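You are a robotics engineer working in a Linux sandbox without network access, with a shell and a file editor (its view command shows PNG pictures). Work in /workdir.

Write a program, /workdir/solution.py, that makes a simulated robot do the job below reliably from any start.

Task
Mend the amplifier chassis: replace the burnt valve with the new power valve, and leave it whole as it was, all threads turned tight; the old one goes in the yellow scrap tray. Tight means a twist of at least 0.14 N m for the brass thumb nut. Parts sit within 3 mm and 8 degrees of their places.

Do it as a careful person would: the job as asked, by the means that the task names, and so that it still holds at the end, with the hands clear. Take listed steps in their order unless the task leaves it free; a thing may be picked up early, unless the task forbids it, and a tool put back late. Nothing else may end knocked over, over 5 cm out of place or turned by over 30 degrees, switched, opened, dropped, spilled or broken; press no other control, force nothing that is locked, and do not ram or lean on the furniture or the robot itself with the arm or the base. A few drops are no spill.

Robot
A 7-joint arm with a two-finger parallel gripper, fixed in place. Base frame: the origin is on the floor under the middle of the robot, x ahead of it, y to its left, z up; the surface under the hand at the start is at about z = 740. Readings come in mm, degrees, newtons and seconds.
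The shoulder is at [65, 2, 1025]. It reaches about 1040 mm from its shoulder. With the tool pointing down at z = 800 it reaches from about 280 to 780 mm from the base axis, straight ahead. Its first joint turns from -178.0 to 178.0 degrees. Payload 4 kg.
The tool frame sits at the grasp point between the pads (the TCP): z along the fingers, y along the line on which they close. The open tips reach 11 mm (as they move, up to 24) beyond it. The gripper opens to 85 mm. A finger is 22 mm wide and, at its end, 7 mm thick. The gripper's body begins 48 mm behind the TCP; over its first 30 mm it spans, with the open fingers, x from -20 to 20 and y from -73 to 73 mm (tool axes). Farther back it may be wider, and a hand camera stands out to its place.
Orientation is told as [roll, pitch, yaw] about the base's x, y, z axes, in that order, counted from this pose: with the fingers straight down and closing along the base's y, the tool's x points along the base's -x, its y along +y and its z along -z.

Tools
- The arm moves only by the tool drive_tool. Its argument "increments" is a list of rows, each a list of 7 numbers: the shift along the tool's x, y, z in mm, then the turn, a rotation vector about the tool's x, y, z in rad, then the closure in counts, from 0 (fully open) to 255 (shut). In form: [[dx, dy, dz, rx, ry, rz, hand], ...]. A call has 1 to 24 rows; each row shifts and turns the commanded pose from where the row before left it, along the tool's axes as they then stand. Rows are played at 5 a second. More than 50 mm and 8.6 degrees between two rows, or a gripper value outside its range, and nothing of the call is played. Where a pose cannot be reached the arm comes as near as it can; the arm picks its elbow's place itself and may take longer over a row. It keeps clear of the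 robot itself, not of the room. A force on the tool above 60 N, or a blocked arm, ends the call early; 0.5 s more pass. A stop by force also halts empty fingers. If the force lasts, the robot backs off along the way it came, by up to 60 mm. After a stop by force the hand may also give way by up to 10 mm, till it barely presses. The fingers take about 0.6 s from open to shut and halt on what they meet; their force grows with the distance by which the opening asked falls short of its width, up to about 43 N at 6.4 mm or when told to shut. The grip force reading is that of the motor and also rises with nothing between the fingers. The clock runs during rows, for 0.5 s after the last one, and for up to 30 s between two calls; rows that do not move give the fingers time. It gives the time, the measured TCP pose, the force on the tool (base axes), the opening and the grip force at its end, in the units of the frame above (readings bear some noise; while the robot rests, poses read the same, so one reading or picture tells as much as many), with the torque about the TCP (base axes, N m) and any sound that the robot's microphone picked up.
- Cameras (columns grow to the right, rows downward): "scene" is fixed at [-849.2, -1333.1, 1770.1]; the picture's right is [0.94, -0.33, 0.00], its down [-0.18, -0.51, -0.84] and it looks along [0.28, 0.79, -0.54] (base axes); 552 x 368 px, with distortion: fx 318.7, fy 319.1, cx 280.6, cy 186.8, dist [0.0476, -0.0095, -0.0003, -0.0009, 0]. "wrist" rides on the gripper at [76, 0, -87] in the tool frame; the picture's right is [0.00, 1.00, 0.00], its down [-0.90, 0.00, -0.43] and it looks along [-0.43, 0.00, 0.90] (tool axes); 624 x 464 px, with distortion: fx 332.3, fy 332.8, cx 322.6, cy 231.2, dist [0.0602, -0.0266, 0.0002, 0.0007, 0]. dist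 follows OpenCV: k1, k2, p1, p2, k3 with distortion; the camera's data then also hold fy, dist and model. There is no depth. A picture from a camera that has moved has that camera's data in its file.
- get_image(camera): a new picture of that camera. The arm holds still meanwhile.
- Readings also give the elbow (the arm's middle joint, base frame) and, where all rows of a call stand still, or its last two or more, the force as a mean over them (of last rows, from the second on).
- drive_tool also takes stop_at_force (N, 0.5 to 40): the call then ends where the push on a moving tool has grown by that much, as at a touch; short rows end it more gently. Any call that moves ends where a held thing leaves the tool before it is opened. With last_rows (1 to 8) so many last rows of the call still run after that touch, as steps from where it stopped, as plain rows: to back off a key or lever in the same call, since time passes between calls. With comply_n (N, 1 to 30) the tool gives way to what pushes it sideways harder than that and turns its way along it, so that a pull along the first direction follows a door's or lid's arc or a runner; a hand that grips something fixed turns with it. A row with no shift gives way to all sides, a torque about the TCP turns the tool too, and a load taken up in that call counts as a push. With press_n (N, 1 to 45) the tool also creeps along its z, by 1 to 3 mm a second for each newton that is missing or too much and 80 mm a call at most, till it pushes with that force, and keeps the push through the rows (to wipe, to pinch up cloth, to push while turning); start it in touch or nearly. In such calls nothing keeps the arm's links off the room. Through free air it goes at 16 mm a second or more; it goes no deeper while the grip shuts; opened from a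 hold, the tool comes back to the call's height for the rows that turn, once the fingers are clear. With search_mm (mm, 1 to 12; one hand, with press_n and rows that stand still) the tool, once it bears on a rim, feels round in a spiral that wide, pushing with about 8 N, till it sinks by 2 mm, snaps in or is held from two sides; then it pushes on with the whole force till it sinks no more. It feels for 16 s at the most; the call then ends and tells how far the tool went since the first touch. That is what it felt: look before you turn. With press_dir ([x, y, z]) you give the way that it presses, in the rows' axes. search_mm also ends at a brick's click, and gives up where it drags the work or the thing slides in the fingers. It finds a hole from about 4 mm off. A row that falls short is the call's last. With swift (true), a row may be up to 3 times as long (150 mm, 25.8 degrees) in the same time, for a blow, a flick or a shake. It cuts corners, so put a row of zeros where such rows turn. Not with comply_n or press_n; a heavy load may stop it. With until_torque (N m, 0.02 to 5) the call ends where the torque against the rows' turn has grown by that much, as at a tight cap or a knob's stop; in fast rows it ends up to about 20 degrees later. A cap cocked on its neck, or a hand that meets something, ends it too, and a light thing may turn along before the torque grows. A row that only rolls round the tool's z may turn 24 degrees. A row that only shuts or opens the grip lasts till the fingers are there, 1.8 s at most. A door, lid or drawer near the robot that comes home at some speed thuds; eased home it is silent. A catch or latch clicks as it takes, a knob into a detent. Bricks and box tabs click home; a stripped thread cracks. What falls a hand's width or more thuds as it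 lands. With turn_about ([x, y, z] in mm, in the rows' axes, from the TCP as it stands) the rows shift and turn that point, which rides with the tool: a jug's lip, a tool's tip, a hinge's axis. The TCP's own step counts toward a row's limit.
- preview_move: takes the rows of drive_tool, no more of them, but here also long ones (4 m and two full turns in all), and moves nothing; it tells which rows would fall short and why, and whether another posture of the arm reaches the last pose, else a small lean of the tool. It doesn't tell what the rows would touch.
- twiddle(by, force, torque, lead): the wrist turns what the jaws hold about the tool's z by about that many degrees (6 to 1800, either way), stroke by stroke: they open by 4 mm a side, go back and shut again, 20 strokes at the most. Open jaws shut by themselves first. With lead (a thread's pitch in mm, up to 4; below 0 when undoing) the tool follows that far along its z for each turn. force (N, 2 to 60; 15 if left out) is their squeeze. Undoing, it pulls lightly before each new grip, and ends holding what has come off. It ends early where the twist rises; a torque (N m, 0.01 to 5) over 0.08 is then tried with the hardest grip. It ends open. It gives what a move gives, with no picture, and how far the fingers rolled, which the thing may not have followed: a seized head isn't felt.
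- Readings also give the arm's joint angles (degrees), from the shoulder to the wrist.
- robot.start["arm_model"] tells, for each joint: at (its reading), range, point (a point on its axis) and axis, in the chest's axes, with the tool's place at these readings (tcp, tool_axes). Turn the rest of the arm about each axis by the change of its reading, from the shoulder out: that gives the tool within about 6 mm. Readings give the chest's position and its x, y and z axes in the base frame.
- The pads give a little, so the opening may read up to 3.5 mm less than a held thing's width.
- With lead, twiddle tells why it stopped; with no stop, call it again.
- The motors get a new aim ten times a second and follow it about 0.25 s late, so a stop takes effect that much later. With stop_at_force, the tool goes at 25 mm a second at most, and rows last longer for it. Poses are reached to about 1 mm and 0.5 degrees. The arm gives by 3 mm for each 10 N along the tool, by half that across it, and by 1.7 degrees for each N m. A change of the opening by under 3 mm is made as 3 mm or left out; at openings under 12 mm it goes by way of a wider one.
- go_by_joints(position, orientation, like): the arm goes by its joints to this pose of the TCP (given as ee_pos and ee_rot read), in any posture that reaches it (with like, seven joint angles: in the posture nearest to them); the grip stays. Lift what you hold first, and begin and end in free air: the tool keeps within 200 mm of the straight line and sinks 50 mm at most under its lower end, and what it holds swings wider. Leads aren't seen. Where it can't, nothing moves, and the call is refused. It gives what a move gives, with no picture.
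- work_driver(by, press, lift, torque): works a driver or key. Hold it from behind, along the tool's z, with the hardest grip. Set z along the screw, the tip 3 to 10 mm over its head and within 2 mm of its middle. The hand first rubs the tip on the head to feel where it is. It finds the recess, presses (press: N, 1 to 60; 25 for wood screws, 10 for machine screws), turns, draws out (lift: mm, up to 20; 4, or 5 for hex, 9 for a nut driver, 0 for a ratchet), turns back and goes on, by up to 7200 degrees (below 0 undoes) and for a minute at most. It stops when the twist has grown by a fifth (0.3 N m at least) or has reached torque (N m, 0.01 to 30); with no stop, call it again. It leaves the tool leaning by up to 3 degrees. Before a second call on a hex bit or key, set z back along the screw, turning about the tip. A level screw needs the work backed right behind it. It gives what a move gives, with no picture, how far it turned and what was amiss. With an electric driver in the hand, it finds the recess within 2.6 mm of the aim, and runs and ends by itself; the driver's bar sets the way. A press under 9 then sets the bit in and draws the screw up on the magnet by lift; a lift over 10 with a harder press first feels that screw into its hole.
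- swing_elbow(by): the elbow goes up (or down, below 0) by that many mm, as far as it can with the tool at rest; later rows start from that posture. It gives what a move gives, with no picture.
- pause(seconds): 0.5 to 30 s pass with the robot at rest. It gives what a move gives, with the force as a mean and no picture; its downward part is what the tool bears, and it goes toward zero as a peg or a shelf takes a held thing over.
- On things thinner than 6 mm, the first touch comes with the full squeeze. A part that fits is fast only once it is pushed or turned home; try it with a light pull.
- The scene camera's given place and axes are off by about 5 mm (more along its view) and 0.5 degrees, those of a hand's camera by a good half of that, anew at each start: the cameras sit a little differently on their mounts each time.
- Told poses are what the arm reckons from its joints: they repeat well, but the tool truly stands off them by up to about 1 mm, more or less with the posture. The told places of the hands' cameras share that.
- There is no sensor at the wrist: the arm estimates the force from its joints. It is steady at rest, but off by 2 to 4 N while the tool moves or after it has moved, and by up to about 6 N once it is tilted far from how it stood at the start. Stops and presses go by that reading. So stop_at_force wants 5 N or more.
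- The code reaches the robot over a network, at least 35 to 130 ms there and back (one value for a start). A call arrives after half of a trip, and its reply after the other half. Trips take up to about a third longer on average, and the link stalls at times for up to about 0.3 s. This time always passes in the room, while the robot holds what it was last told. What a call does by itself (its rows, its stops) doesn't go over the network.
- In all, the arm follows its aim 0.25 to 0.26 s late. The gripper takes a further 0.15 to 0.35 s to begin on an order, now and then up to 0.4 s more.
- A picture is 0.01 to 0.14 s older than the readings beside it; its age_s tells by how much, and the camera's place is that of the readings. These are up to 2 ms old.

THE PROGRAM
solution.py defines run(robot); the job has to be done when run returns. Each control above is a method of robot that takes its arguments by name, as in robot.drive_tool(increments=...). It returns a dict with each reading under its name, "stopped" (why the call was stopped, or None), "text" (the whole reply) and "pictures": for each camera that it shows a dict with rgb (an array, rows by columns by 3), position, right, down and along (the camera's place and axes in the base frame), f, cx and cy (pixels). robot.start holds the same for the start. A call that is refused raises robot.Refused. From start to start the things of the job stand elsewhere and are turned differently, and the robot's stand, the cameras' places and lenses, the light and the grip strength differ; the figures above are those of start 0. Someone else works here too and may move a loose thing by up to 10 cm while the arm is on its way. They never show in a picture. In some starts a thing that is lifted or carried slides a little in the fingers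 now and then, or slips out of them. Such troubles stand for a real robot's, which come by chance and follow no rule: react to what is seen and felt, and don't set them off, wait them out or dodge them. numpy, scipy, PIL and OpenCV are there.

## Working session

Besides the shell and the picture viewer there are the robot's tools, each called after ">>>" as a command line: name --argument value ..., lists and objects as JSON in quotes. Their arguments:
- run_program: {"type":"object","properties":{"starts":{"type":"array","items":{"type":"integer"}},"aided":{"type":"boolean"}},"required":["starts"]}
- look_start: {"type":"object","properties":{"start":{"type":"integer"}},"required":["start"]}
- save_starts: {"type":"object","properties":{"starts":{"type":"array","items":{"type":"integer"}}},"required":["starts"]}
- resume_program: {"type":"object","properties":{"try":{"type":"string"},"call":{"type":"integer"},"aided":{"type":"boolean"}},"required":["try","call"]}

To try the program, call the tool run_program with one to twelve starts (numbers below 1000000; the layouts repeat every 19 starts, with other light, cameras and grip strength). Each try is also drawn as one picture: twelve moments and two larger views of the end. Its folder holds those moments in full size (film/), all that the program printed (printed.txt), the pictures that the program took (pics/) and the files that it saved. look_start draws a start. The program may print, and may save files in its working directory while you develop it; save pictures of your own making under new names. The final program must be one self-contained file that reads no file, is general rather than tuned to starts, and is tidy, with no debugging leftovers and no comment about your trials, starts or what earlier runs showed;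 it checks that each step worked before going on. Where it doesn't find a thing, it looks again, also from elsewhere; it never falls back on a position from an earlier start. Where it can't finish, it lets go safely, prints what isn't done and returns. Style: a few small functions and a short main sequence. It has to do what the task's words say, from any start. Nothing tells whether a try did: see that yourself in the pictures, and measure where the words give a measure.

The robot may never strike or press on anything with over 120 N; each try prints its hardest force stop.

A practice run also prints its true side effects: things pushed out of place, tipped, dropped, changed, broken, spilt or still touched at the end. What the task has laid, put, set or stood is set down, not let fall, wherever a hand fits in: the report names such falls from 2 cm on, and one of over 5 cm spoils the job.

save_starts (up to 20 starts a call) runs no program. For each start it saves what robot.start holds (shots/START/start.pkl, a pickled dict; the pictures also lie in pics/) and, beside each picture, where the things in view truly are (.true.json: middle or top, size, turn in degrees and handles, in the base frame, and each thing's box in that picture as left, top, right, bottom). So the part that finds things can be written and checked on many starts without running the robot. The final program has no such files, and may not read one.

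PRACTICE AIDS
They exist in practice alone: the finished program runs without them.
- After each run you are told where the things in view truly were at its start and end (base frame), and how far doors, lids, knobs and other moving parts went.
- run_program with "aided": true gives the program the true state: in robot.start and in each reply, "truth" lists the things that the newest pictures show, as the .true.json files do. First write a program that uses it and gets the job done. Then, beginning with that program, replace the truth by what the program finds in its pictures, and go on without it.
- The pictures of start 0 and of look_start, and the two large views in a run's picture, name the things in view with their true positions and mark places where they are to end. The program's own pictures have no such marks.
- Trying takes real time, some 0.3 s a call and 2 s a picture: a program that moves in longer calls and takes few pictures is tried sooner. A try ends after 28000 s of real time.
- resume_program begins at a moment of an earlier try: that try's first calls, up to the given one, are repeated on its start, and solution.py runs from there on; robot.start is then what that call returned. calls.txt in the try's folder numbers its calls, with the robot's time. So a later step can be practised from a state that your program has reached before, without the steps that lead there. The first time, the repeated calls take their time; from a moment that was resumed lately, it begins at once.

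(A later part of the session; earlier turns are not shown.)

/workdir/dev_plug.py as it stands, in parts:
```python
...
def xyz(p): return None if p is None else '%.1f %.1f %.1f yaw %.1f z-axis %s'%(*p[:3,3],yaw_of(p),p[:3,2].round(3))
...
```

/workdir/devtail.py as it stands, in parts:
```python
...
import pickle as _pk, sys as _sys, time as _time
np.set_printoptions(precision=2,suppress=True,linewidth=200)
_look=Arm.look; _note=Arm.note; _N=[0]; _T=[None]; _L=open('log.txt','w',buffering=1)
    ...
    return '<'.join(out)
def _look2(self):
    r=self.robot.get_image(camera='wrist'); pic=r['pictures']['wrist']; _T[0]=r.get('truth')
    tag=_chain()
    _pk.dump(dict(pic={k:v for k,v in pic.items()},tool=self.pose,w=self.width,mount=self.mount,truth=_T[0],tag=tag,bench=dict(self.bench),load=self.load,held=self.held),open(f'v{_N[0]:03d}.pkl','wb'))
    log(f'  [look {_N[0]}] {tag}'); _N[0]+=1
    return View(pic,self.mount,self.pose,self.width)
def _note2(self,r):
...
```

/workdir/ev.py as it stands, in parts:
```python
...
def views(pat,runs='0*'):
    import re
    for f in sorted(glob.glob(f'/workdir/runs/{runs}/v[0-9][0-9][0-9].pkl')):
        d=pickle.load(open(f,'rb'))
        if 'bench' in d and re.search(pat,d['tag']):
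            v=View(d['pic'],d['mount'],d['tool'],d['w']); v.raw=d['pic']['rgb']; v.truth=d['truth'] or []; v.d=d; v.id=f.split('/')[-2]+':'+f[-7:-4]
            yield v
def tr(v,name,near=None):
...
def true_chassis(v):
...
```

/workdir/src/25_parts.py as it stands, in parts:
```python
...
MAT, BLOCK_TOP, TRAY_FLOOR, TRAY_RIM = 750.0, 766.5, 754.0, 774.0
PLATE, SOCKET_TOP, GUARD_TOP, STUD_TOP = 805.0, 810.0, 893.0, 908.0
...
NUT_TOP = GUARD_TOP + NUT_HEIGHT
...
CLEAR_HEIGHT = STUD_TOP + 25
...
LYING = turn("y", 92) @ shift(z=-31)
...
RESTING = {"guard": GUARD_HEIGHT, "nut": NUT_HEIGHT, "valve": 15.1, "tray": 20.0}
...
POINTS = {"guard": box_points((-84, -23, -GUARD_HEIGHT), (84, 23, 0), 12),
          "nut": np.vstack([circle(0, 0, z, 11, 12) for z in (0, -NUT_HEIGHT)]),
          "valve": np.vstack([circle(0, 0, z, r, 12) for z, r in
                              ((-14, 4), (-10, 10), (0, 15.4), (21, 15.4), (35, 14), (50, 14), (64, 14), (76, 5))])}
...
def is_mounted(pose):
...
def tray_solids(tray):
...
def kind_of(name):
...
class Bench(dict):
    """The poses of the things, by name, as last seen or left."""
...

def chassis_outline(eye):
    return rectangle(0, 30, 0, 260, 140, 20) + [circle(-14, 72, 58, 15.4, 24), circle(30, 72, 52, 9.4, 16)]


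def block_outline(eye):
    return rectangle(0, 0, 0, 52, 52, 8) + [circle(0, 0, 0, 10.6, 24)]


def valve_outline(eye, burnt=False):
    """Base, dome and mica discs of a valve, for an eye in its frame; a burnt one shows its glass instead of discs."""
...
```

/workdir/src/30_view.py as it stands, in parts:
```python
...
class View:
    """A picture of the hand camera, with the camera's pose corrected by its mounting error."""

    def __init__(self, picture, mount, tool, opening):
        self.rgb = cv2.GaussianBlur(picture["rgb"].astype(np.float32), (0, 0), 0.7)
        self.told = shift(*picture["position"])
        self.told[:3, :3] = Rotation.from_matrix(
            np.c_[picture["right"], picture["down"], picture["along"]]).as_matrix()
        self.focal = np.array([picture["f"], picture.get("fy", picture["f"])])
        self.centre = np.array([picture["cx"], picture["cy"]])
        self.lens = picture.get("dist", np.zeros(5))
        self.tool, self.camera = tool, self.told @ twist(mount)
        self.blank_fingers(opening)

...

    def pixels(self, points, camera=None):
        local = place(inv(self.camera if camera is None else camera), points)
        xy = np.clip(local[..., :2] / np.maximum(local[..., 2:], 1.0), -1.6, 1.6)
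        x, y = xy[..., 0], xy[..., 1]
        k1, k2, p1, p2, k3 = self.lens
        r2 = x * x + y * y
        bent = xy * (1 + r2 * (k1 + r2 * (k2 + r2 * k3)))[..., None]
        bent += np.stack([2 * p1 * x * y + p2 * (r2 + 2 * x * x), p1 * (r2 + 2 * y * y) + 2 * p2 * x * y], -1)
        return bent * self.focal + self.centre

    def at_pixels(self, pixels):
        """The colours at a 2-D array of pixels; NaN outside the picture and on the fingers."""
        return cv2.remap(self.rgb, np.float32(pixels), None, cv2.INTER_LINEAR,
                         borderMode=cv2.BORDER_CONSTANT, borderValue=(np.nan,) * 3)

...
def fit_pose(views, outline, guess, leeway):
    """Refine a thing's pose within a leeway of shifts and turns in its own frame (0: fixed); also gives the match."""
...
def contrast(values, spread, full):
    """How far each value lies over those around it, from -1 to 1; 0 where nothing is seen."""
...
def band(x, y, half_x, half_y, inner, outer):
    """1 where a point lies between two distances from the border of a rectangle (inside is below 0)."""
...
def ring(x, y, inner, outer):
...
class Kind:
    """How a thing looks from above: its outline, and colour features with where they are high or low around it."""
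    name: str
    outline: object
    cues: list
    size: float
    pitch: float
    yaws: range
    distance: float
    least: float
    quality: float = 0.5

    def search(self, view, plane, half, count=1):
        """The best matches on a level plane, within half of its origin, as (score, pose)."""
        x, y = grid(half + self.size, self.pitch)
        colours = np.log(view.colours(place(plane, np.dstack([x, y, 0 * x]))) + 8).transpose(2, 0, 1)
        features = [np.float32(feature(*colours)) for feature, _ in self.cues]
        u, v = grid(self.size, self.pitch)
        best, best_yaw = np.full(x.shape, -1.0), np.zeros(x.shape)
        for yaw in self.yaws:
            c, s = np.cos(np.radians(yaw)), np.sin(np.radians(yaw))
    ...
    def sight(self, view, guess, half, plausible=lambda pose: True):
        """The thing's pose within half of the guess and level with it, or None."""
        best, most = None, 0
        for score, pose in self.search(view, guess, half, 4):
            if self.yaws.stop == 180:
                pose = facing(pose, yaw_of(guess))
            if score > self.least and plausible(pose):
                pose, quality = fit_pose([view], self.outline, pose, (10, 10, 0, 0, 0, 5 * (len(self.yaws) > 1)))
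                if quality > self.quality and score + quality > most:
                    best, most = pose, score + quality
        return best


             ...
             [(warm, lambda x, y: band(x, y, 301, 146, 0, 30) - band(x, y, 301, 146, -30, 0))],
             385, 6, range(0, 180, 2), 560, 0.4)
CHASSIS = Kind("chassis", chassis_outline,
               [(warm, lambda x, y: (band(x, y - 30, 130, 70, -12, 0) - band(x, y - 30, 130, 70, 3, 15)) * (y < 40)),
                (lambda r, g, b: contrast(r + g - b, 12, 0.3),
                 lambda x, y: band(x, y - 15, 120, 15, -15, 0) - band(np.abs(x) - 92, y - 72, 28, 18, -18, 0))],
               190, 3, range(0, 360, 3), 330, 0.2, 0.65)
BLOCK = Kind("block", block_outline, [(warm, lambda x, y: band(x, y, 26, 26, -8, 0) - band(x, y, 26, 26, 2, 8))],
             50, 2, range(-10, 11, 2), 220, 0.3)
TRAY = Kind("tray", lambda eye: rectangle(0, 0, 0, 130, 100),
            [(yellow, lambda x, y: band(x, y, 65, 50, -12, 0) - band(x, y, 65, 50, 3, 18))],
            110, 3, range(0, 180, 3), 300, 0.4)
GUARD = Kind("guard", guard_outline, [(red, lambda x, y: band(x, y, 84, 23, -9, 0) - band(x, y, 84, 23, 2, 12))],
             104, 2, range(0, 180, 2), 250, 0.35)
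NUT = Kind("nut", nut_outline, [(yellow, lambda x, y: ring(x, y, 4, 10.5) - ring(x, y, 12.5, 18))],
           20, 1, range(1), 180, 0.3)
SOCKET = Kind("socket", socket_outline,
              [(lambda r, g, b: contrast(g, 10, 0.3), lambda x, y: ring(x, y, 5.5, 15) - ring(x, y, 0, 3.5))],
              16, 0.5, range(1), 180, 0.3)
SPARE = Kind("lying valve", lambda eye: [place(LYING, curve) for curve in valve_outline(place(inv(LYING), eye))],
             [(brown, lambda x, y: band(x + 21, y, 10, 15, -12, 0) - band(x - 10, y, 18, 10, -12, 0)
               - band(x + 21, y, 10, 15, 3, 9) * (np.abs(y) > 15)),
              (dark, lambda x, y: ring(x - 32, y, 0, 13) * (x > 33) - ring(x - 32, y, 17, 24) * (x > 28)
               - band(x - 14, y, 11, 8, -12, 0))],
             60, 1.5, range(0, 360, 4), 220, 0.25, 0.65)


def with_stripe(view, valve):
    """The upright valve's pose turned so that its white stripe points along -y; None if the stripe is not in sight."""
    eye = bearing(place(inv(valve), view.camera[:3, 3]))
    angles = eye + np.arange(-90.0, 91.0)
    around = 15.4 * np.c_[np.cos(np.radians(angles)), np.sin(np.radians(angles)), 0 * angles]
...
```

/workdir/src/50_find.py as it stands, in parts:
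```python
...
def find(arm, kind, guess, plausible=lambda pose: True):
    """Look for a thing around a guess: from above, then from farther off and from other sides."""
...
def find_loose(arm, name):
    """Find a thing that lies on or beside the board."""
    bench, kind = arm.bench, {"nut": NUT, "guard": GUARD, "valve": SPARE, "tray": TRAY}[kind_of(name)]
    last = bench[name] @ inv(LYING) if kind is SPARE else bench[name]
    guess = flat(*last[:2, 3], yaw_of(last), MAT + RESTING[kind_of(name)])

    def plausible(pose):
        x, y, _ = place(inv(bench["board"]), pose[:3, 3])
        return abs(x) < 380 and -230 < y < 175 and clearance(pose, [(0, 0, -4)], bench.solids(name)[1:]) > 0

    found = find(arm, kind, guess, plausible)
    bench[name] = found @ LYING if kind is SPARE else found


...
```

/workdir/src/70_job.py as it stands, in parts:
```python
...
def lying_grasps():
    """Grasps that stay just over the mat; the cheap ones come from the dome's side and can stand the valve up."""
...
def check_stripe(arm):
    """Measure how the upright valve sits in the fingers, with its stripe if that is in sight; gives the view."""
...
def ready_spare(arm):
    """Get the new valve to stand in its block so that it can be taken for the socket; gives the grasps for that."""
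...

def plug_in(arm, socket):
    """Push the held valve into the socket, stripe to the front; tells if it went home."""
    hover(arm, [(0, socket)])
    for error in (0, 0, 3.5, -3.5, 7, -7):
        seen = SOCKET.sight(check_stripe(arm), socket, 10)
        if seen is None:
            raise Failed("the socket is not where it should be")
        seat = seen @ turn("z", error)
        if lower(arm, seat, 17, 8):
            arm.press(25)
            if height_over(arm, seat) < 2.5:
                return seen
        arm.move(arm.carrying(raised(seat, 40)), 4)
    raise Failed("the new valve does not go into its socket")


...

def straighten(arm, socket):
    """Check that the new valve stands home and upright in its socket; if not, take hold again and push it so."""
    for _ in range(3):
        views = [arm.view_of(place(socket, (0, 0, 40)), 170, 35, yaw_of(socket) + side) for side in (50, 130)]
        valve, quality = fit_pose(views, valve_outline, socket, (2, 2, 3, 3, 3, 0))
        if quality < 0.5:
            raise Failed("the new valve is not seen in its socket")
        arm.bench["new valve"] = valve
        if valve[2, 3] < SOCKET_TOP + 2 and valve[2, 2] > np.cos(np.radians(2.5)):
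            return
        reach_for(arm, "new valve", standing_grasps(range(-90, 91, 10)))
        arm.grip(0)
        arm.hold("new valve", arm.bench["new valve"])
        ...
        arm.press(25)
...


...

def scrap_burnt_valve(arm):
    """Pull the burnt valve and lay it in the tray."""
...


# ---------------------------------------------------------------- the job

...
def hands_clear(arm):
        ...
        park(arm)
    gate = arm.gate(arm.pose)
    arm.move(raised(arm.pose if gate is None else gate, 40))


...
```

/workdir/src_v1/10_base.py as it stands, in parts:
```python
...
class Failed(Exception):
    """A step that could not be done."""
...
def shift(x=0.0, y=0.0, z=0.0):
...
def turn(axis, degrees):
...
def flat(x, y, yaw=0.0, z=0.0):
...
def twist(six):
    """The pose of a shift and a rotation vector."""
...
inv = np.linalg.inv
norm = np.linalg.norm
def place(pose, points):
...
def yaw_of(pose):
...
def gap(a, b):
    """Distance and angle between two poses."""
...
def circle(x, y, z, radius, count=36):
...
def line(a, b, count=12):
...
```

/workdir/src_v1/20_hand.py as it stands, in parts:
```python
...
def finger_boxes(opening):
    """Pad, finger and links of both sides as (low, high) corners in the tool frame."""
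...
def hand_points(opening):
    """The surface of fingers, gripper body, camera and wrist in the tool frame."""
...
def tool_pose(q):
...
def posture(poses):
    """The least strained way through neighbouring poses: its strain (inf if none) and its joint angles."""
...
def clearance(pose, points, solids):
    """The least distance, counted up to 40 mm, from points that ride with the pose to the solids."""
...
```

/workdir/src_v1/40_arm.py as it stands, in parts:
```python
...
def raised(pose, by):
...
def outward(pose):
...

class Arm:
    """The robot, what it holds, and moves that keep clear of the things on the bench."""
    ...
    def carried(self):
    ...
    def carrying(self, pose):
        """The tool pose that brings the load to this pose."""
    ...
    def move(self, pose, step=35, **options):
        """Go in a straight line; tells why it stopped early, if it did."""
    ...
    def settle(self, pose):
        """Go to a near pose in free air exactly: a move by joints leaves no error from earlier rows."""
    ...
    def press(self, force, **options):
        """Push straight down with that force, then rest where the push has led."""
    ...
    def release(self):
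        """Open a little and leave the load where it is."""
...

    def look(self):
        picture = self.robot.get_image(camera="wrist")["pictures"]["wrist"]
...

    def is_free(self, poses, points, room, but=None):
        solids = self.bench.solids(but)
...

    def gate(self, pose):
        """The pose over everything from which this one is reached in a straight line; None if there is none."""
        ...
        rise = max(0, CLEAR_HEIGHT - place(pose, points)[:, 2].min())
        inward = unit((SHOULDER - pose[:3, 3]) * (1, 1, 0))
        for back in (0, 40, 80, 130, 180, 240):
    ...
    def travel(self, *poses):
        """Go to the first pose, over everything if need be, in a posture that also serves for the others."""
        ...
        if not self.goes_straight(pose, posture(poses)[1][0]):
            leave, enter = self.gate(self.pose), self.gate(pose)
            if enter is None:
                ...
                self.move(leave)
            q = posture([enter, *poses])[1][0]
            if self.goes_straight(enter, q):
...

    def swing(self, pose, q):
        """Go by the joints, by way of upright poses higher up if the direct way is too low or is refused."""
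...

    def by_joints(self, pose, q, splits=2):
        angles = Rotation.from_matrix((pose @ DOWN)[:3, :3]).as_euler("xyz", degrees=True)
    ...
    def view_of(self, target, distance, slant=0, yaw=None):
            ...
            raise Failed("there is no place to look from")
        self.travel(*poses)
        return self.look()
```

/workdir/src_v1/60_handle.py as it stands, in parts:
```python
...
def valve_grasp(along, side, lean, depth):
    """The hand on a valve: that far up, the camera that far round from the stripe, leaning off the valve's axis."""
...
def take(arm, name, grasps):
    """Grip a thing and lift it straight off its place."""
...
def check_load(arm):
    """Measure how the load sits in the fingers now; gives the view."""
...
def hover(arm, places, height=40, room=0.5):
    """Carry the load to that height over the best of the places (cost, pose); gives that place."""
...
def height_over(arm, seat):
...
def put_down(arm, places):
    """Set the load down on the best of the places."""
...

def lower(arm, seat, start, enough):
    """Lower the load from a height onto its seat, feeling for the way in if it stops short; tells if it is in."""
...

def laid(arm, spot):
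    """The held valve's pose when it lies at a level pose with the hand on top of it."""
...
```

View /workdir/pics/a.png

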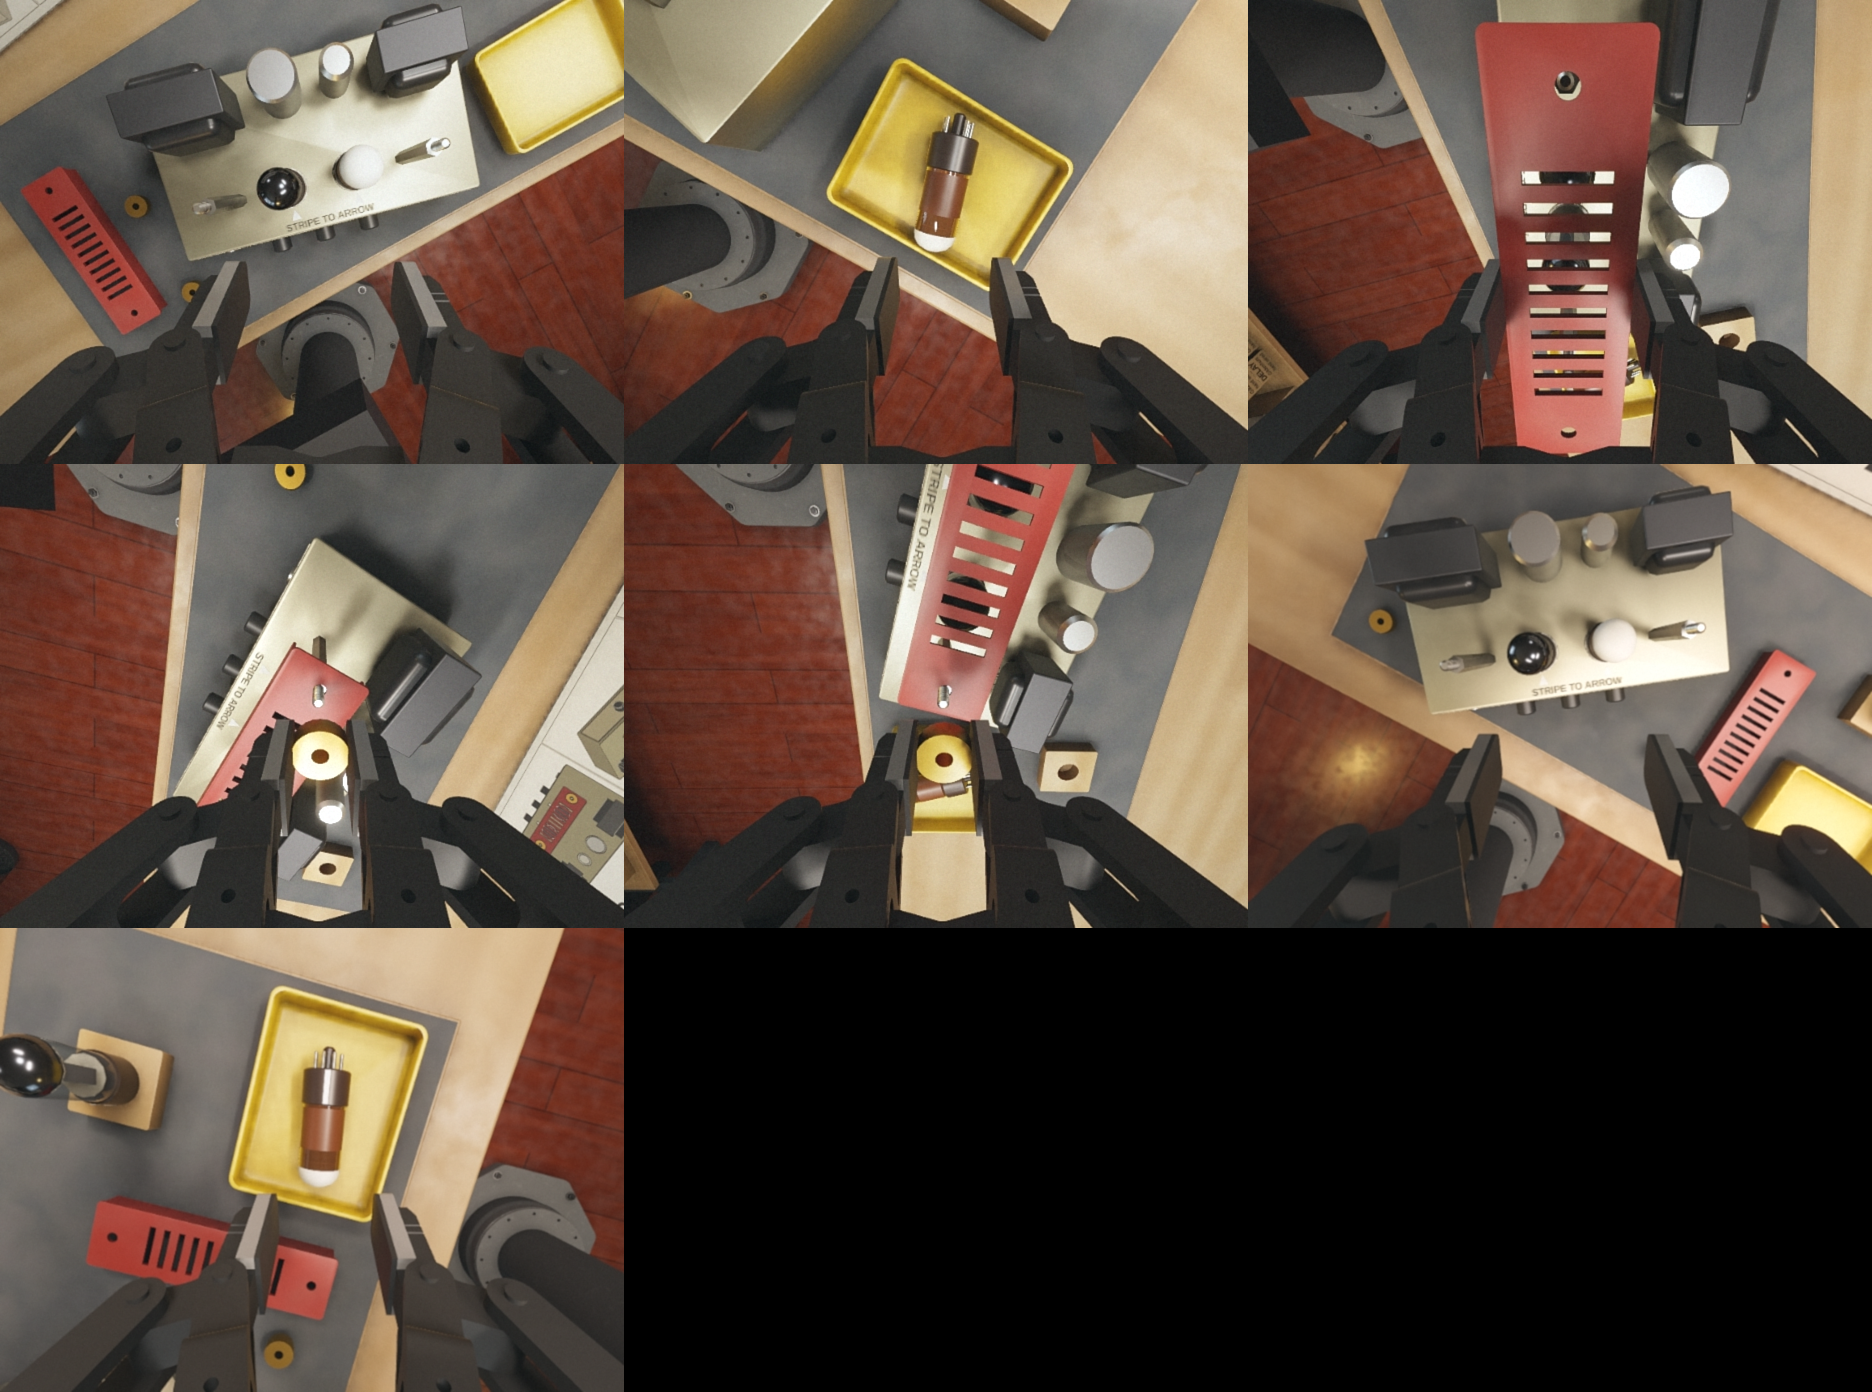

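```bash
cd /workdir && cat > t35.py <<'E'
from ev import *
for run in ('017_start0','017_start8','018_start1','018_start13','018_start16','018_start17'):
    vs=list(views('.',run)); k=[i for i,v in enumerate(vs) if v.d['mount'].any()][0]; v=vs[k]
    t=tr(vs[k-3],'red valve guard'); nuts=[t['centre'][:2] for t in vs[k-5].truth if 'nut' in t['name']]
    c=v.d['bench']['chassis']; print(run,v.d['mount'],xyz(c) if 0 else (c[:2,3],round(yaw_of(c),1)),t and (t['centre'],t['yaw']),nuts)
    for w in vs[k-5:k]:
        w.camera=w.told@twist(v.d['mount'])
        out=[]
        for x in (-70,70):
            n=NUT.sight(w,c@shift(x,0,NUT_TOP-PLATE),18); out.append(None if n is None else place(inv(c),n[:3,3])[:2]-(x,0))
        print('    ',w.id,out)
E
python3 t35.py; python3 lg.py 018_start17 0 140 | cut -c1-150
```

```text
017_start0 [ 3.61 -4.76 -1.91 -0.35 -0.1   0.1 ] (array([408.63, -79.86]), np.float64(-124.6)) ([408.0, -80.0, 885.0], -125.0) [[447.0, -22.0], [368.0, -137.0]]
     017_start0:003 [array([0.08, 0.27]), array([-0.01, -0.09])]
     017_start0:004 [array([ 0.27, -0.03]), array([-0.44, -4.23])]
     017_start0:005 [array([0.14, 0.14]), array([-0.3 ,  0.03])]
     017_start0:006 [array([-0.16, -0.11]), array([0.02, 0.13])]
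     017_start0:007 [None, array([ 0.57, -0.04])]
017_start8 [ 0.41 -0.02 -0.34 -0.43 -0.28  0.07] (array([505.99, 353.31]), np.float64(-14.2)) ([506.0, 353.0, 885.0], -14.0) [[438.0, 370.0], [574.0, 336.0]]
     017_start8:003 [array([ 0.25, -0.18]), array([-0.06, -0.08])]
     017_start8:004 [array([-0.06,  0.04]), array([-0.06,  0.06])]
     017_start8:005 [array([-0.03,  0.06]), array([-0.13, -0.06])]
     017_start8:006 [array([ 0.04, -0.15]), array([ 0.05, -0.18])]
     017_start8:007 [array([0.08, 0.18]), array([-0.08,  0.26])]
018_start1 [ 0.95  3.3   0.95 -0.2   0.12 -0.14] (array([247.43, 465.39]), np.float64(-15.6)) ([247.0, 465.0, 885.0], -16.0) [[179.0, 484.0], [314.0, 446.0]]
     018_start1:003 [array([-0.01, -0.01]), array([-0.07,  0.19])]
     018_start1:004 [array([-0.39, -0.1 ]), None]
     018_start1:005 [array([ 0.18, -0.18]), None]
     018_start1:006 [array([0.17, 0.08]), array([ 0.06, -0.01])]
     018_start1:007 [array([-0.02,  0.01]), array([-0.34,  0.08])]
018_start13 [ 0.23  1.61  1.9  -0.09  0.13  0.01] (array([ 370.67, -460.91]), np.float64(-142.8)) ([370.0, -460.0, 885.0], -143.0) [[426.0, -417.0], [314.0, -502.0]]
     018_start13:003 [array([-0.37, -0.09]), array([0.1 , 0.01])]
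     018_start13:004 [array([ 0.15, -0.26]), array([ 0.55, -1.24])]
     018_start13:005 [None, array([-0.05,  0.09])]
     018_start13:006 [None, array([-0.05, -0.07])]
     018_start13:007 [array([-0.07,  0.13]), array([ 0.16, -0.05])]
018_start16 [-0.6   0.69  1.08 -0.01 -0.06 -0.03] (array([ 524.28, -411.97]), np.float64(-96.6)) ([525.0, -412.0, 885.0], -97.0) [[533.0, -342.0], [516.0, -481.0]]
     018_start16:005 [array([0.31, 0.02]), array([-0.06,  0.03])]
     018_start16:006 [array([-0.45,  0.3 ]), array([-0.03,  0.33])]
     018_start16:007 [array([-0.11,  0.08]), array([ 0.11, -0.05])]
     018_start16:008 [array([-0.01, -0.09]), array([-0.47, -0.09])]
     018_start16:009 [array([0.14, 0.03]), array([0.09, 0.01])]
018_start17 [ 0.02 -0.89  1.18 -0.2   0.04 -0.18] (array([386.01, 409.07]), np.float64(-50.3)) ([386.0, 411.0, 885.0], -50.0) [[342.0, 464.0], [431.0, 357.0]]
     018_start17:003 [array([ 0.15, -0.  ]), array([ 0.07, -0.24])]
     018_start17:004 [array([-0.06,  0.08]), array([ 0.77, -0.53])]
     018_start17:005 [array([ 0.33, -0.29]), array([-0.09,  0.17])]
     018_start17:006 [None, array([-0.1 ,  0.16])]
     018_start17:007 [None, array([-0.22, -0.14])]
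  [look 0] find_board<survey
7 by_joints<swing 425.9,279.6,1204.2 r0,17,-105 w85.2 q30,11,1,67,-12,89,45 
  [look 1] view_of<find_board<survey
10 move<travel 386.2,364.4,1029.1 r-0,17,-90 w85.2 q35,17,-5,91,-13,60,54 
  [look 2] view_of<find<survey
13 move<travel 386.3,362.2,1050.2 r0,18,-90 w85.2 q35,16,-5,88,-12,63,54 
  [look 3] view_of<calibrate<survey
22 by_joints<swing 430.8,354.7,1045.8 r0,-0,104 w85.2 q43,28,0,68,0,82,-119 
  [look 4] calibrate<survey
24 move<travel 431.1,354.6,961.4 r0,-0,104 w85.2 q44,31,0,79,0,69,-119 
  [look 5] calibrate<survey
37 by_joints<swing 430.4,355.0,961.2 r0,0,-16 w85.2 q43,31,0,79,0,68,119 
  [look 6] calibrate<survey
41 by_joints<swing 430.3,355.2,1015.9 r0,0,-76 w85.2 q43,29,0,73,0,77,60 
  [look 7] calibrate<survey
53 by_joints<swing 614.3,210.7,947.8 r-0,-22,45 w85.2 q16,30,2,88,-18,42,-138 
54 move<travel 614.7,210.6,878.9 r-0,-22,45 w85.2 q15,35,0,94,-21,32,-134 
  [look 8] view_of<find_standing_spare<find_spare<ready_spare
55 move<travel 614.3,210.2,947.6 r-0,-22,45 w85.2 q16,30,1,89,-17,42,-138 
58 by_joints<swing 600.4,259.6,946.3 r0,17,120 w85.2 q34,44,0,60,17,76,-98 
59 move<travel 600.5,259.6,879.8 r0,17,120 w85.2 q35,48,1,66,17,67,-101 
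  [look 9] view_of<find<find_loose<find_spare
61 move<travel 627.0,284.9,879.1 r0,18,135 w85.2 q34,50,-1,62,20,65,-88 
  [look 10] view_of<find<find_loose<find_spare
64 grip<plan_grasp 626.8,285.1,878.9 r0,18,135 w36.3 q34,49,-1,62,20,65,-88 
67 move<travel 697.7,209.6,831.6 r-11,-20,146 w36.3 q3,69,-23,33,0,84,-48 
  [look 11] reach_for<take<ready_spare
68 move<settle 694.0,214.9,815.8 r-11,-20,146 w36.3 q3,69,-23,35,0,81,-48 
69 by_joints<settle 694.2,214.7,816.3 r-11,-20,146 w36.3 q3,69,-23,36,0,81,-48 
71 move<reach_for 687.0,228.0,780.6 r-11,-20,146 w36.3 q3,71,-23,39,0,76,-48 
73 grip<take 687.1,228.1,780.9 r-11,-20,146 w27.9 q3,71,-23,39,0,76,-48 
75 move<lift 687.5,227.9,806.3 r-11,-19,146 w27.9 q3,69,-23,38,0,78,-49 
81 move<travel 687.0,228.1,964.1 r-11,-19,146 w27.6 q7,65,-22,17,-1,102,-54 
85 by_joints<swing 519.1,241.1,964.2 r-0,-20,73 w27.6 q18,24,0,94,-21,51,-112 
87 move<travel 519.4,240.1,810.7 r-0,-20,73 w27.6 q14,38,-5,104,-28,28,-100 
89 move<put_down 519.3,240.0,780.6 r-0,-20,73 w27.6 q12,42,-7,105,-30,23,-97 stopped in row 9: the force on the tool changed by as much as was asked; 
91 grip<release 519.6,240.5,780.2 r0,-20,73 w36.3 q12,42,-7,105,-30,23,-97 
92 move<draw_back 514.3,222.0,831.9 r-0,-20,73 w36.3 q13,35,-4,105,-28,30,-99 
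95 move<travel 518.7,321.8,878.4 r0,18,105 w36.3 q50,48,14,66,5,73,-116 
  [look 12] view_of<find<find_loose<find_spare
96 grip<plan_grasp 518.5,321.8,878.3 r0,18,105 w36.3 q50,48,14,66,5,73,-117 
98 move<travel 519.6,322.4,958.1 r0,18,105 w36.3 q50,45,15,58,5,85,-114 
111 by_joints<swing 508.8,207.6,957.1 r-0,47,-107 w36.3 q41,37,63,115,-82,82,133 
113 move<travel 509.0,207.4,811.8 r0,47,-107 w36.3 q33,56,52,120,-99,84,153 
  [look 13] reach_for<take<ready_spare
114 move<settle 511.3,218.9,800.7 r-0,47,-108 w36.3 q34,57,50,120,-102,83,153 
115 by_joints<settle 511.6,218.8,801.4 r0,47,-108 w36.3 q33,56,49,120,-101,81,153 
117 move<reach_for 519.2,245.4,774.8 r-0,47,-108 w36.3 q35,60,46,118,-106,79,153 
119 grip<take 520.4,245.3,774.6 r0,47,-108 w27.3 q35,60,46,118,-107,79,153 
121 move<lift 519.7,245.7,800.3 r0,47,-108 w27.3 q36,56,47,118,-104,78,150 
127 by_joints<swing 433.6,199.3,1121.5 r-0,0,-22 w27.6 q27,15,0,74,0,90,130 
128 by_joints<swing 452.4,158.5,1121.8 r0,0,-37 w27.6 q24,14,3,75,-1,90,122 
132 by_joints<swing 614.2,223.3,1007.6 r0,-45,-20 w27.6 q40,27,0,95,56,47,82 
134 move<travel 613.6,223.8,867.2 r0,-45,-20 w27.6 q45,41,7,103,74,34,55 
  [look 14] check_load<check_stripe<stand_in_block<ready_spare
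136 move<travel 613.4,223.2,1008.3 r0,-45,-20 w27.6 q39,27,-1,95,56,47,82 
```

```bash
cd /workdir && python3 - <<'E'
def sub(p,a,b,n=1):
    s=open(p).read(); assert a in s,(p,a); open(p,'w').write(s.replace(a,b) if n==0 else s.replace(a,b,n))
def cut(p,a,b,new):
    s=open(p).read(); i=s.index(a); j=s.index(b,i) if b else len(s); open(p,'w').write(s[:i]+new+s[j:])
V='src/30_view.py'
sub(V,'def __init__(self, picture, mount, tool, opening):','def __init__(self, picture, mount, blinds):')
cut(V,'        self.tool, self.camera = tool','    def pixels','''        self.camera = self.told @ twist(mount)
        hidden = np.zeros(self.rgb.shape[:2], np.uint8)
        for points in blinds:
            cv2.fillConvexPoly(hidden, cv2.convexHull(np.int32(np.round(self.pixels(points)))), 1)
        self.rgb[cv2.dilate(hidden, np.ones((5, 5))) > 0] = np.nan

''')
sub(V,'''    """A picture of the hand camera, with the camera's pose corrected by its mounting error."""''',
 '''    """A picture of the hand camera, corrected for its mounting error and blank where the blinds hide the bench."""''')
sub(V,"NaN outside the picture and on the fingers.","NaN outside the picture and where it is blank.")
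sub(V,'''    quality: float = 0.5
''','''    quality: float = 0.5
    leeway: tuple = (10, 10, 0, 0, 0, 5)
''')
sub(V,'''fit_pose([view], self.outline, pose, (10, 10, 0, 0, 0, 5 * (len(self.yaws) > 1)))
''','''fit_pose([view], self.outline, pose, self.leeway)
                pose[2, 3] = guess[2, 3]
''')
sub(V,'385, 6, range(0, 180, 2), 560, 0.4)','385, 6, range(0, 180, 2), 560, 0.4, leeway=(10, 10, 6, 0, 0, 5))')
sub(V,'190, 3, range(0, 360, 3), 330, 0.2, 0.65)','190, 3, range(0, 360, 3), 330, 0.2, 0.65, (10, 10, 5, 0, 0, 5))')
sub(V,'20, 1, range(1), 180, 0.3)','20, 1, range(1), 180, 0.3, leeway=(5, 5, 0, 0, 0, 0))')
sub(V,'16, 0.5, range(1), 180, 0.3)','16, 0.5, range(1), 180, 0.3, leeway=(5, 5, 0, 0, 0, 0))')
cut(V,'SPARE = Kind(','             [(brown','''SPARE = Kind("new valve", lying_outline,
''')
sub(V,'''             60, 1.5, range(0, 360, 4), 220, 0.25, 0.65)
''','''             60, 1.5, range(0, 360, 4), 220, 0.25, 0.65)
BURNT = Kind("burnt valve", partial(lying_outline, burnt=True),
             [(red, lambda x, y: band(x - 10, y, 18, 10, -12, 0) - band(x - 10, y, 18, 14, 3, 12) * (np.abs(y) > 15)),
              (lambda r, g, b: contrast(b, 8, 0.4),
               lambda x, y: ring(x - 32, y, 0, 12) * (x > 34) - ring(x - 32, y, 17, 24) - band(x - 14, y, 11, 8, -12, 0))],
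             60, 1.5, range(0, 360, 4), 220, 0.25, 0.6)
''')
P='src/25_parts.py'
cut(P,'def chassis_outline','def block_outline','''def chassis_outline(eye):
    """The edges of the plate that the transformers don't hide, and the tops of the two cans."""
    return ([line((-126, -40, 0), (126, -40, 0), 30), line((-40, 100, 0), (50, 100, 0), 8)]
            + [line((x, -36, 0), (x, 45, 0), 14) for x in (-130, 130)]
            + [circle(-14, 72, 58, 15.4, 20), circle(30, 72, 52, 9.4, 12)])


''')
open(P,'a').write('''

def lying_outline(eye, burnt=False):
    return [place(LYING, curve) for curve in valve_outline(place(inv(LYING), eye), burnt)]
''')
A='src/40_arm.py'
cut(A,'    def look(self):','    def is_free','''    def look(self, past_load=False):
        """Take a picture, with the fingers blanked out, and the load too if that is not to be seen."""
        picture = self.robot.get_image(camera="wrist")["pictures"]["wrist"]
        blinds = [list(product(*zip(low, high))) for low, high in finger_boxes(self.width)]
        blinds += self.load_points() if past_load else []
        return View(picture, self.mount, [place(self.pose, points) for points in blinds])

    def load_points(self):
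        return [place(self.held, POINTS[kind_of(self.load)])] if self.load else []

    def points(self):
        return np.vstack([hand_points(round(self.width)), *self.load_points()])

''')
sub(A,'''        self.travel(*poses)
        return self.look()''','''        self.travel(*poses)
        return self.look(past_load=True)''')
cut(A,'    def gate(self, pose):','        inward =','''    def rise(self, pose):
        return max(0, CLEAR_HEIGHT - place(pose, self.points())[:, 2].min())

    def gate(self, pose):
        """The pose over everything from which this one is reached in a straight line; None if there is none."""
        points, room, rise = self.points(), min(8, self.room(pose) - 0.5), self.rise(pose)
''')
cut(A,'            leave, enter = self.gate','            q = posture([enter','''            enter = self.gate(pose)
            if enter is None:
                raise Failed("there is no way to the next pose")
            self.go_up()
''')
cut(A,'    def swing(self, pose, q):','    def by_joints','''    def go_up(self):
        gate = self.gate(self.pose)
        if self.rise(self.pose) > 3:
            self.move(raised(self.pose, self.rise(self.pose)) if gate is None else gate)

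    def swing(self, pose, q):
        """Go by the joints, by way of higher postures if the direct way is too low or is refused."""
        for detour in range(3):
            stops = [self.joints, *higher(self.joints)[:detour], *higher(q)[:detour][::-1], q]
            way = [tool_pose(angles) for a, b in zip(stops, stops[1:]) for angles in np.linspace(a, b, 16)]
            if (self.is_free(way, self.points(), min(14, self.room(way[0]) - 1))
                    and all(self.by_joints(tool_pose(angles), angles) for angles in stops[1:-1])
                    and self.by_joints(pose, q)):
                return
        raise Failed("there is no way to the next pose")

''')
sub(A,'''class Arm:''','''def higher(q):
    """Two postures that lead up from this one: the shoulder raised, then the hand upright high over the bench."""
    roll = np.clip(q[6] + q[4] * np.cos(np.radians(q[5])), -165, 165)
    return [q - (0, 14, 0, 0, 0, 0, 0), np.array([outward(tool_pose(q)), 15, 0, 75, 0, 90, roll])]


class Arm:''')
J='src/70_job.py'
cut(J,'def plug_in','def straighten','''def plug_in(arm):
    """Push the held valve into the socket, stripe to the front and a little to the back so that its key clears."""
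    socket = arm.bench.socket()
    hover(arm, [(0, socket)])
    for aside in ((0, 0.8), (0, 1.8), (1, 0.8), (-1, 0.8), (0, -0.2), (0, 0.8, 3), (0, 0.8, -3)):
        seat = SOCKET.sight(check_stripe(arm), socket, 10)
        if seat is None:
            raise Failed("the socket is not where it should be")
        touch_down(arm, seat @ flat(*aside), 17)
        if height_over(arm, seat) < 12.5:
            arm.press(25)
        if height_over(arm, seat) < 2.5:
            check_load(arm)
            arm.settle(arm.carrying(flat(*seat[:2, 3], yaw_of(arm.carried), arm.carried[2, 3])))
            return arm.release()
        arm.move(raised(arm.pose, 40 - height_over(arm, seat)), 4)
    raise Failed("the new valve does not go into its socket")


def fit_spare(arm):
    """Plug the new valve into the free socket and leave it standing straight."""
    if arm.load or not is_mounted(arm.bench["new valve"]):
        take(arm, "new valve", ready_spare(arm))
        plug_in(arm)
    straighten(arm, arm.bench.socket())


''')
cut(J,'def scrap_burnt_valve','# ---------------------------------------------------------------- the job','''def tray_places(arm):
    """Poses (cost, pose) for the held valve on the tray's floor, level or with its dome a little raised."""
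    tray = arm.bench["tray"]
    for yaw, slope in product(range(0, 360, 10), (0, 10, 20)):
        height = TRAY_FLOOR + RESTING["valve"] + 0.55 * slope
        pose = laid(arm, flat(*tray[:2, 3], yaw_of(tray) + yaw, height) @ turn("y", -slope))
        if clearance(pose, POINTS["valve"], tray_solids(tray)[1:]) > 4:
            yield slope / 5, pose


def is_scrapped(arm):
    """Look whether the burnt valve lies in the tray."""
    bench = arm.bench
    find_loose(arm, "burnt valve")
    ends = place(inv(bench["tray"]) @ bench["burnt valve"], [(0, 0, 0), (0, 0, 64)])
    return np.all(np.abs(ends[:, :2]) < (60, 45))


def scrap_burnt_valve(arm):
    """Pull the burnt valve and lay it in the tray."""
    bench = arm.bench
    if not arm.load:
        find_loose(arm, "tray")
        if is_mounted(bench["burnt valve"]):
            take(arm, "burnt valve", [(abs(side) / 60 + (45 - lean) / 5, valve_grasp(along, side, lean, 15))
                                      for side in range(-180, 180, 10) for lean in (25, 35, 45) for along in (52, 56)])
        elif is_scrapped(arm):
            return
        else:
            take(arm, "burnt valve", lying_grasps())
    check_load(arm)
    find_loose(arm, "tray")
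    put_down(arm, tray_places(arm))
    if not is_scrapped(arm):
        raise Failed("the burnt valve is not in the tray")


''')
cut(J,'    gate = arm.gate(arm.pose)','def run','''    arm.go_up()
    arm.move(raised(arm.pose, 40))


''')
H='src/60_handle.py'
cut(H,'def lower(','def laid','''def touch_down(arm, seat, start):
    """Lower the load from a height over its seat until it touches."""
    arm.settle(arm.carrying(raised(seat, start)))
    arm.move(arm.carrying(raised(seat, -3)), 2, stop_at_force=7)


def lower(arm, seat, start, enough):
    """Lower the load onto its seat, feeling for the way in if it stops short; tells if it is in."""
    touch_down(arm, seat, start)
    if height_over(arm, seat) > enough:
        arm.press(10, search_mm=3)
    return height_over(arm, seat) <= enough


''')
F='src/50_find.py'
sub(F,'''    bench, kind = arm.bench, {"nut": NUT, "guard": GUARD, "valve": SPARE, "tray": TRAY}[kind_of(name)]
    last = bench[name] @ inv(LYING) if kind is SPARE else bench[name]
''','''    bench, kind = arm.bench, next(kind for kind in (NUT, GUARD, SPARE, BURNT, TRAY) if name.endswith(kind.name))
    lying = LYING if kind_of(name) == "valve" else np.eye(4)
    last = bench[name] @ inv(lying)
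''')
sub(F,'''    found = find(arm, kind, guess, plausible)
    bench[name] = found @ LYING if kind is SPARE else found
''','''    bench[name] = find(arm, kind, guess, plausible) @ lying
''')
# dev helpers
sub('devtail.py','def _look2(self):','def _look2(self,past_load=False):')
sub('devtail.py',"    return View(pic,self.mount,self.pose,self.width)","""    b=[list(product(*zip(low,high))) for low,high in finger_boxes(self.width)]+(self.load_points() if past_load else [])
    return View(pic,self.mount,[place(self.pose,p) for p in b])""")
s=open('dev.py').read()
s=s.replace("np.set_printoptions(precision=2","""_View=View
def View(pic,mount,tool,w,extra=()):
    v=_View(pic,mount,[place(tool,list(product(*zip(a,b)))) for a,b in finger_boxes(w)]+list(extra)); v.tool=tool; return v
np.set_printoptions(precision=2""",1); open('dev.py','w').write(s)
sub('ev.py',"v=View(d['pic'],d['mount'],d['tool'],d['w']);","v=View(d['pic'],d['mount'],d['tool'],d['w'],[place(d['tool']@d['held'],POINTS[kind_of(d['load'])])] if d['load'] and d['tag'].startswith('view_of') else ());")
E
cat > e_chassis.py <<'E'
from ev import *
ims=[]; seen=set()
for v in views('find<survey|find_chassis',sys.argv[1] if len(sys.argv)>1 else '0*'):
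    C=true_chassis(v)
    key=(v.id.split(':')[0],tuple((v.camera[:3,3]//20).tolist()))
    if C is None or key in seen: continue
    seen.add(key)
    c=v.pixels(C[:3,3]); 
    if not (100<c[0]<520 and 50<c[1]<400): continue
    f=CHASSIS.search(v,C,120,4); out=[]
    for s,p in f:
        p,q=fit_pose([v],CHASSIS.outline,p,CHASSIS.leeway); p[2,3]=PLATE
        out.append('%.2f q%.2f %.1f/%.1f'%(s,q,*gap(p,C)))
    print(v.id,'%.0f'%norm(v.camera[:3,3]-C[:3,3]),' | '.join(out))
E
python3 e_chassis.py
```

```text
017_start0:002 331 0.48 q0.90 5.6/0.5 | 0.42 q0.46 37.5/0.5 | 0.35 q0.47 42.6/0.6 | 0.28 q0.33 105.2/179.3
017_start0:013 331 0.51 q0.91 1.7/0.2 | 0.38 q0.45 31.1/0.6 | 0.34 q0.47 35.8/0.2 | 0.28 q0.40 108.5/179.6
017_start0:019 331 0.50 q0.92 1.4/0.2 | 0.38 q0.46 30.3/0.5 | 0.34 q0.51 35.3/0.3 | 0.28 q0.36 108.7/179.4
017_start8:002 329 0.56 q0.71 2.4/0.1 | 0.46 q0.48 31.8/0.2 | 0.30 q0.44 91.8/90.0 | 0.28 q0.30 118.4/63.1
017_start8:042 325 0.46 q0.84 0.7/0.3 | 0.45 q0.56 41.1/0.3 | 0.29 q0.36 93.0/89.4 | 0.29 q0.42 36.9/0.4
018_start1:002 329 0.57 q0.97 4.0/0.3 | 0.38 q0.48 44.4/0.4 | 0.34 q0.43 46.1/0.3 | 0.34 q0.31 121.8/12.9
018_start13:002 329 0.59 q0.96 2.9/0.3 | 0.51 q0.47 37.1/0.4 | 0.33 q0.47 37.2/0.4 | 0.27 q0.57 93.0/179.6
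018_start16:002 331 0.57 q0.89 2.4/0.4 | 0.33 q0.47 47.8/0.5 | 0.30 q0.42 41.0/0.4 | 0.27 q0.32 86.4/57.5
018_start16:003 448 0.51 q0.94 3.9/0.4 | 0.28 q0.48 39.5/0.5 | 0.28 q0.33 56.1/3.9 | 0.25 q0.55 118.5/38.0
018_start17:002 329 0.68 q0.91 2.2/0.5 | 0.43 q0.51 45.8/0.5 | 0.38 q0.47 44.5/0.5 | 0.28 q0.50 81.7/0.6
018_start17:017 328 0.57 q0.92 3.1/0.1 | 0.32 q0.32 43.4/0.2 | 0.30 q0.45 91.0/179.1 | 0.25 q0.41 122.1/89.6
018_start17:018 447 0.44 q0.92 4.1/0.2 | 0.28 q0.37 30.1/12.9 | 0.25 q0.33 99.4/178.0 | 0.23 q0.15 72.0/72.0
018_start21:002 329 0.62 q0.98 2.7/0.0 | 0.43 q0.45 44.7/0.0 | 0.30 q0.35 43.5/4.0 | 0.29 q0.32 92.7/64.5
018_start21:003 449 0.57 q0.97 1.5/0.0 | 0.37 q0.57 23.6/0.0 | 0.31 q0.58 29.3/0.0 | 0.29 q0.53 95.0/178.8
018_start21:005 448 0.47 q0.83 3.3/0.7 | 0.36 q0.48 31.7/0.4 | 0.29 q0.45 119.3/0.5 | 0.29 q0.44 49.8/0.3
018_start21:006 561 0.54 q0.97 1.5/0.1 | 0.34 q0.56 31.7/0.1 | 0.31 q0.56 86.1/180.0 | 0.29 q0.42 86.7/173.8
018_start4:002 329 0.71 q0.91 1.1/0.7 | 0.48 q0.41 43.3/0.7 | 0.45 q0.43 37.1/0.7 | 0.31 q0.41 84.9/0.6
018_start4:003 449 0.69 q0.94 1.3/0.8 | 0.44 q0.46 44.7/0.9 | 0.44 q0.58 26.8/0.7 | 0.28 q0.48 91.1/0.1
018_start4:004 449 0.45 q0.61 17.2/179.3 | 0.35 q0.60 51.4/1.0 | 0.29 q0.35 92.2/96.6 | 0.27 q0.54 101.6/179.1
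018_start4:005 560 0.69 q0.86 5.7/0.9 | 0.47 q0.49 45.1/0.7 | 0.37 q0.45 37.8/1.1 | 0.31 q0.45 105.8/0.6
```

```bash
cd /workdir && cat > e_misc.py <<'E'
from ev import *
R=sys.argv[1] if len(sys.argv)>1 else '0*'
for v in views('check_load<stand_in|check_stripe<stand_in',R):
    b=Bench(v.d['bench']); t=tr(v,'amplifier board'); p=BLOCK.sight(v,b['block'],12)
    print('block',v.id,b['block'][:2,3],None if p is None else p[:2,3])
for v in views('reach_for<take<scrap',R):
    b=v.d['bench']['burnt valve']; p,q=fit_pose([v],partial(valve_outline,burnt=True),b,(3,3,0,0,0,0)); print('burnt',v.id,'%.2f'%q,p[:2,3],tr(v,'burnt valve')['centre'])
for v in views('^view_of<scrap|find_chassis|is_scrapped',R):
    t=tr(v,'burnt valve')
    if t is None or t['centre'][2]>790: continue
    g=flat(*t['centre'][:2],0,765.1); c=v.pixels(g[:3,3])
    if not (40<c[0]<580 and 40<c[1]<400): continue
    out=[]
    for s,p in BURNT.search(v,g,150,3):
        p,q=fit_pose([v],BURNT.outline,p,BURNT.leeway); out.append('%.2f q%.2f %.1f'%(s,q,gap(p,g)[0]))
    print('lying burnt',v.id,out)
E
python3 e_misc.py
```

```text
block 017_start8:014 [762.33 226.89] [758.94 226.63]
block 017_start8:015 [762.33 226.89] [758.81 226.81]
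block 017_start8:020 [758.81 226.81] [759.12 226.81]
block 017_start8:021 [758.81 226.81] [759.33 227.21]
block 018_start1:011 [463.65 580.63] [466.1  575.79]
block 018_start1:012 [463.65 580.63] [465.97 576.49]
block 018_start13:014 [ 209.19 -788.86] [ 207.79 -785.78]
block 018_start13:015 [ 209.19 -788.86] [ 206.9  -786.67]
block 018_start13:020 [ 206.89 -786.66] [ 207.94 -786.04]
block 018_start13:021 [ 206.89 -786.66] [ 207.15 -784.84]
block 018_start13:022 [ 201.65 -779.71] [ 208.11 -785.46]
block 018_start13:023 [ 201.65 -779.71] [ 207.91 -785.46]
block 018_start13:025 [ 201.65 -779.71] [ 207.66 -785.43]
block 018_start13:026 [ 201.65 -779.71] [ 207.9  -785.94]
block 018_start13:027 [ 201.4  -779.95] [ 207.5  -785.49]
block 018_start13:028 [ 201.12 -779.55] [ 207.76 -785.27]
block 018_start13:030 [ 201.12 -779.55] [ 207.67 -785.42]
block 018_start13:031 [ 201.12 -779.55] [ 207.25 -785.02]
block 018_start13:032 [ 201.12 -779.55] [ 207.67 -785.48]
block 018_start13:033 [ 201.12 -779.55] [ 207.41 -785.17]
block 018_start13:035 [ 201.12 -779.55] [ 207.39 -785.16]
block 018_start13:036 [ 201.12 -779.55] [ 207.43 -785.06]
block 018_start13:037 [ 201.12 -779.55] [ 207.48 -785.05]
block 018_start13:038 [ 200.94 -778.95] [ 207.03 -785.05]
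block 018_start16:016 [ 385.19 -691.49] [ 384.92 -688.92]
block 018_start16:017 [ 385.19 -691.49] [ 384.14 -691.67]
block 018_start16:022 [ 384.08 -691.69] [ 385.09 -691.5 ]
block 018_start16:023 [ 384.08 -691.69] [ 384.5  -689.81]
block 018_start17:014 [623.31 219.26] [623.17 219.34]
block 018_start17:016 [623.31 219.26] [621.61 220.3 ]
block 018_start17:020 [623.31 219.26] [621.46 220.03]
block 018_start17:024 [623.31 219.26] [621.77 220.29]
burnt 017_start8:028 0.88 [534.3  347.48] [534.0, 346.0, 841.0]
burnt 018_start1:020 0.85 [273.16 457.4 ] [274.0, 457.0, 841.0]
burnt 018_start16:030 0.82 [ 521.14 -440.09] [521.0, -440.0, 841.0]
burnt 018_start16:035 0.83 [ 520.98 -439.8 ] [521.0, -440.0, 841.0]
lying burnt 018_start1:022 ['0.55 q0.37 114.6', '0.46 q0.25 100.3', '0.43 q0.77 1.9']
lying burnt 018_start16:037 ['0.56 q0.20 147.3', '0.53 q0.37 130.0', '0.53 q0.90 0.7']
```

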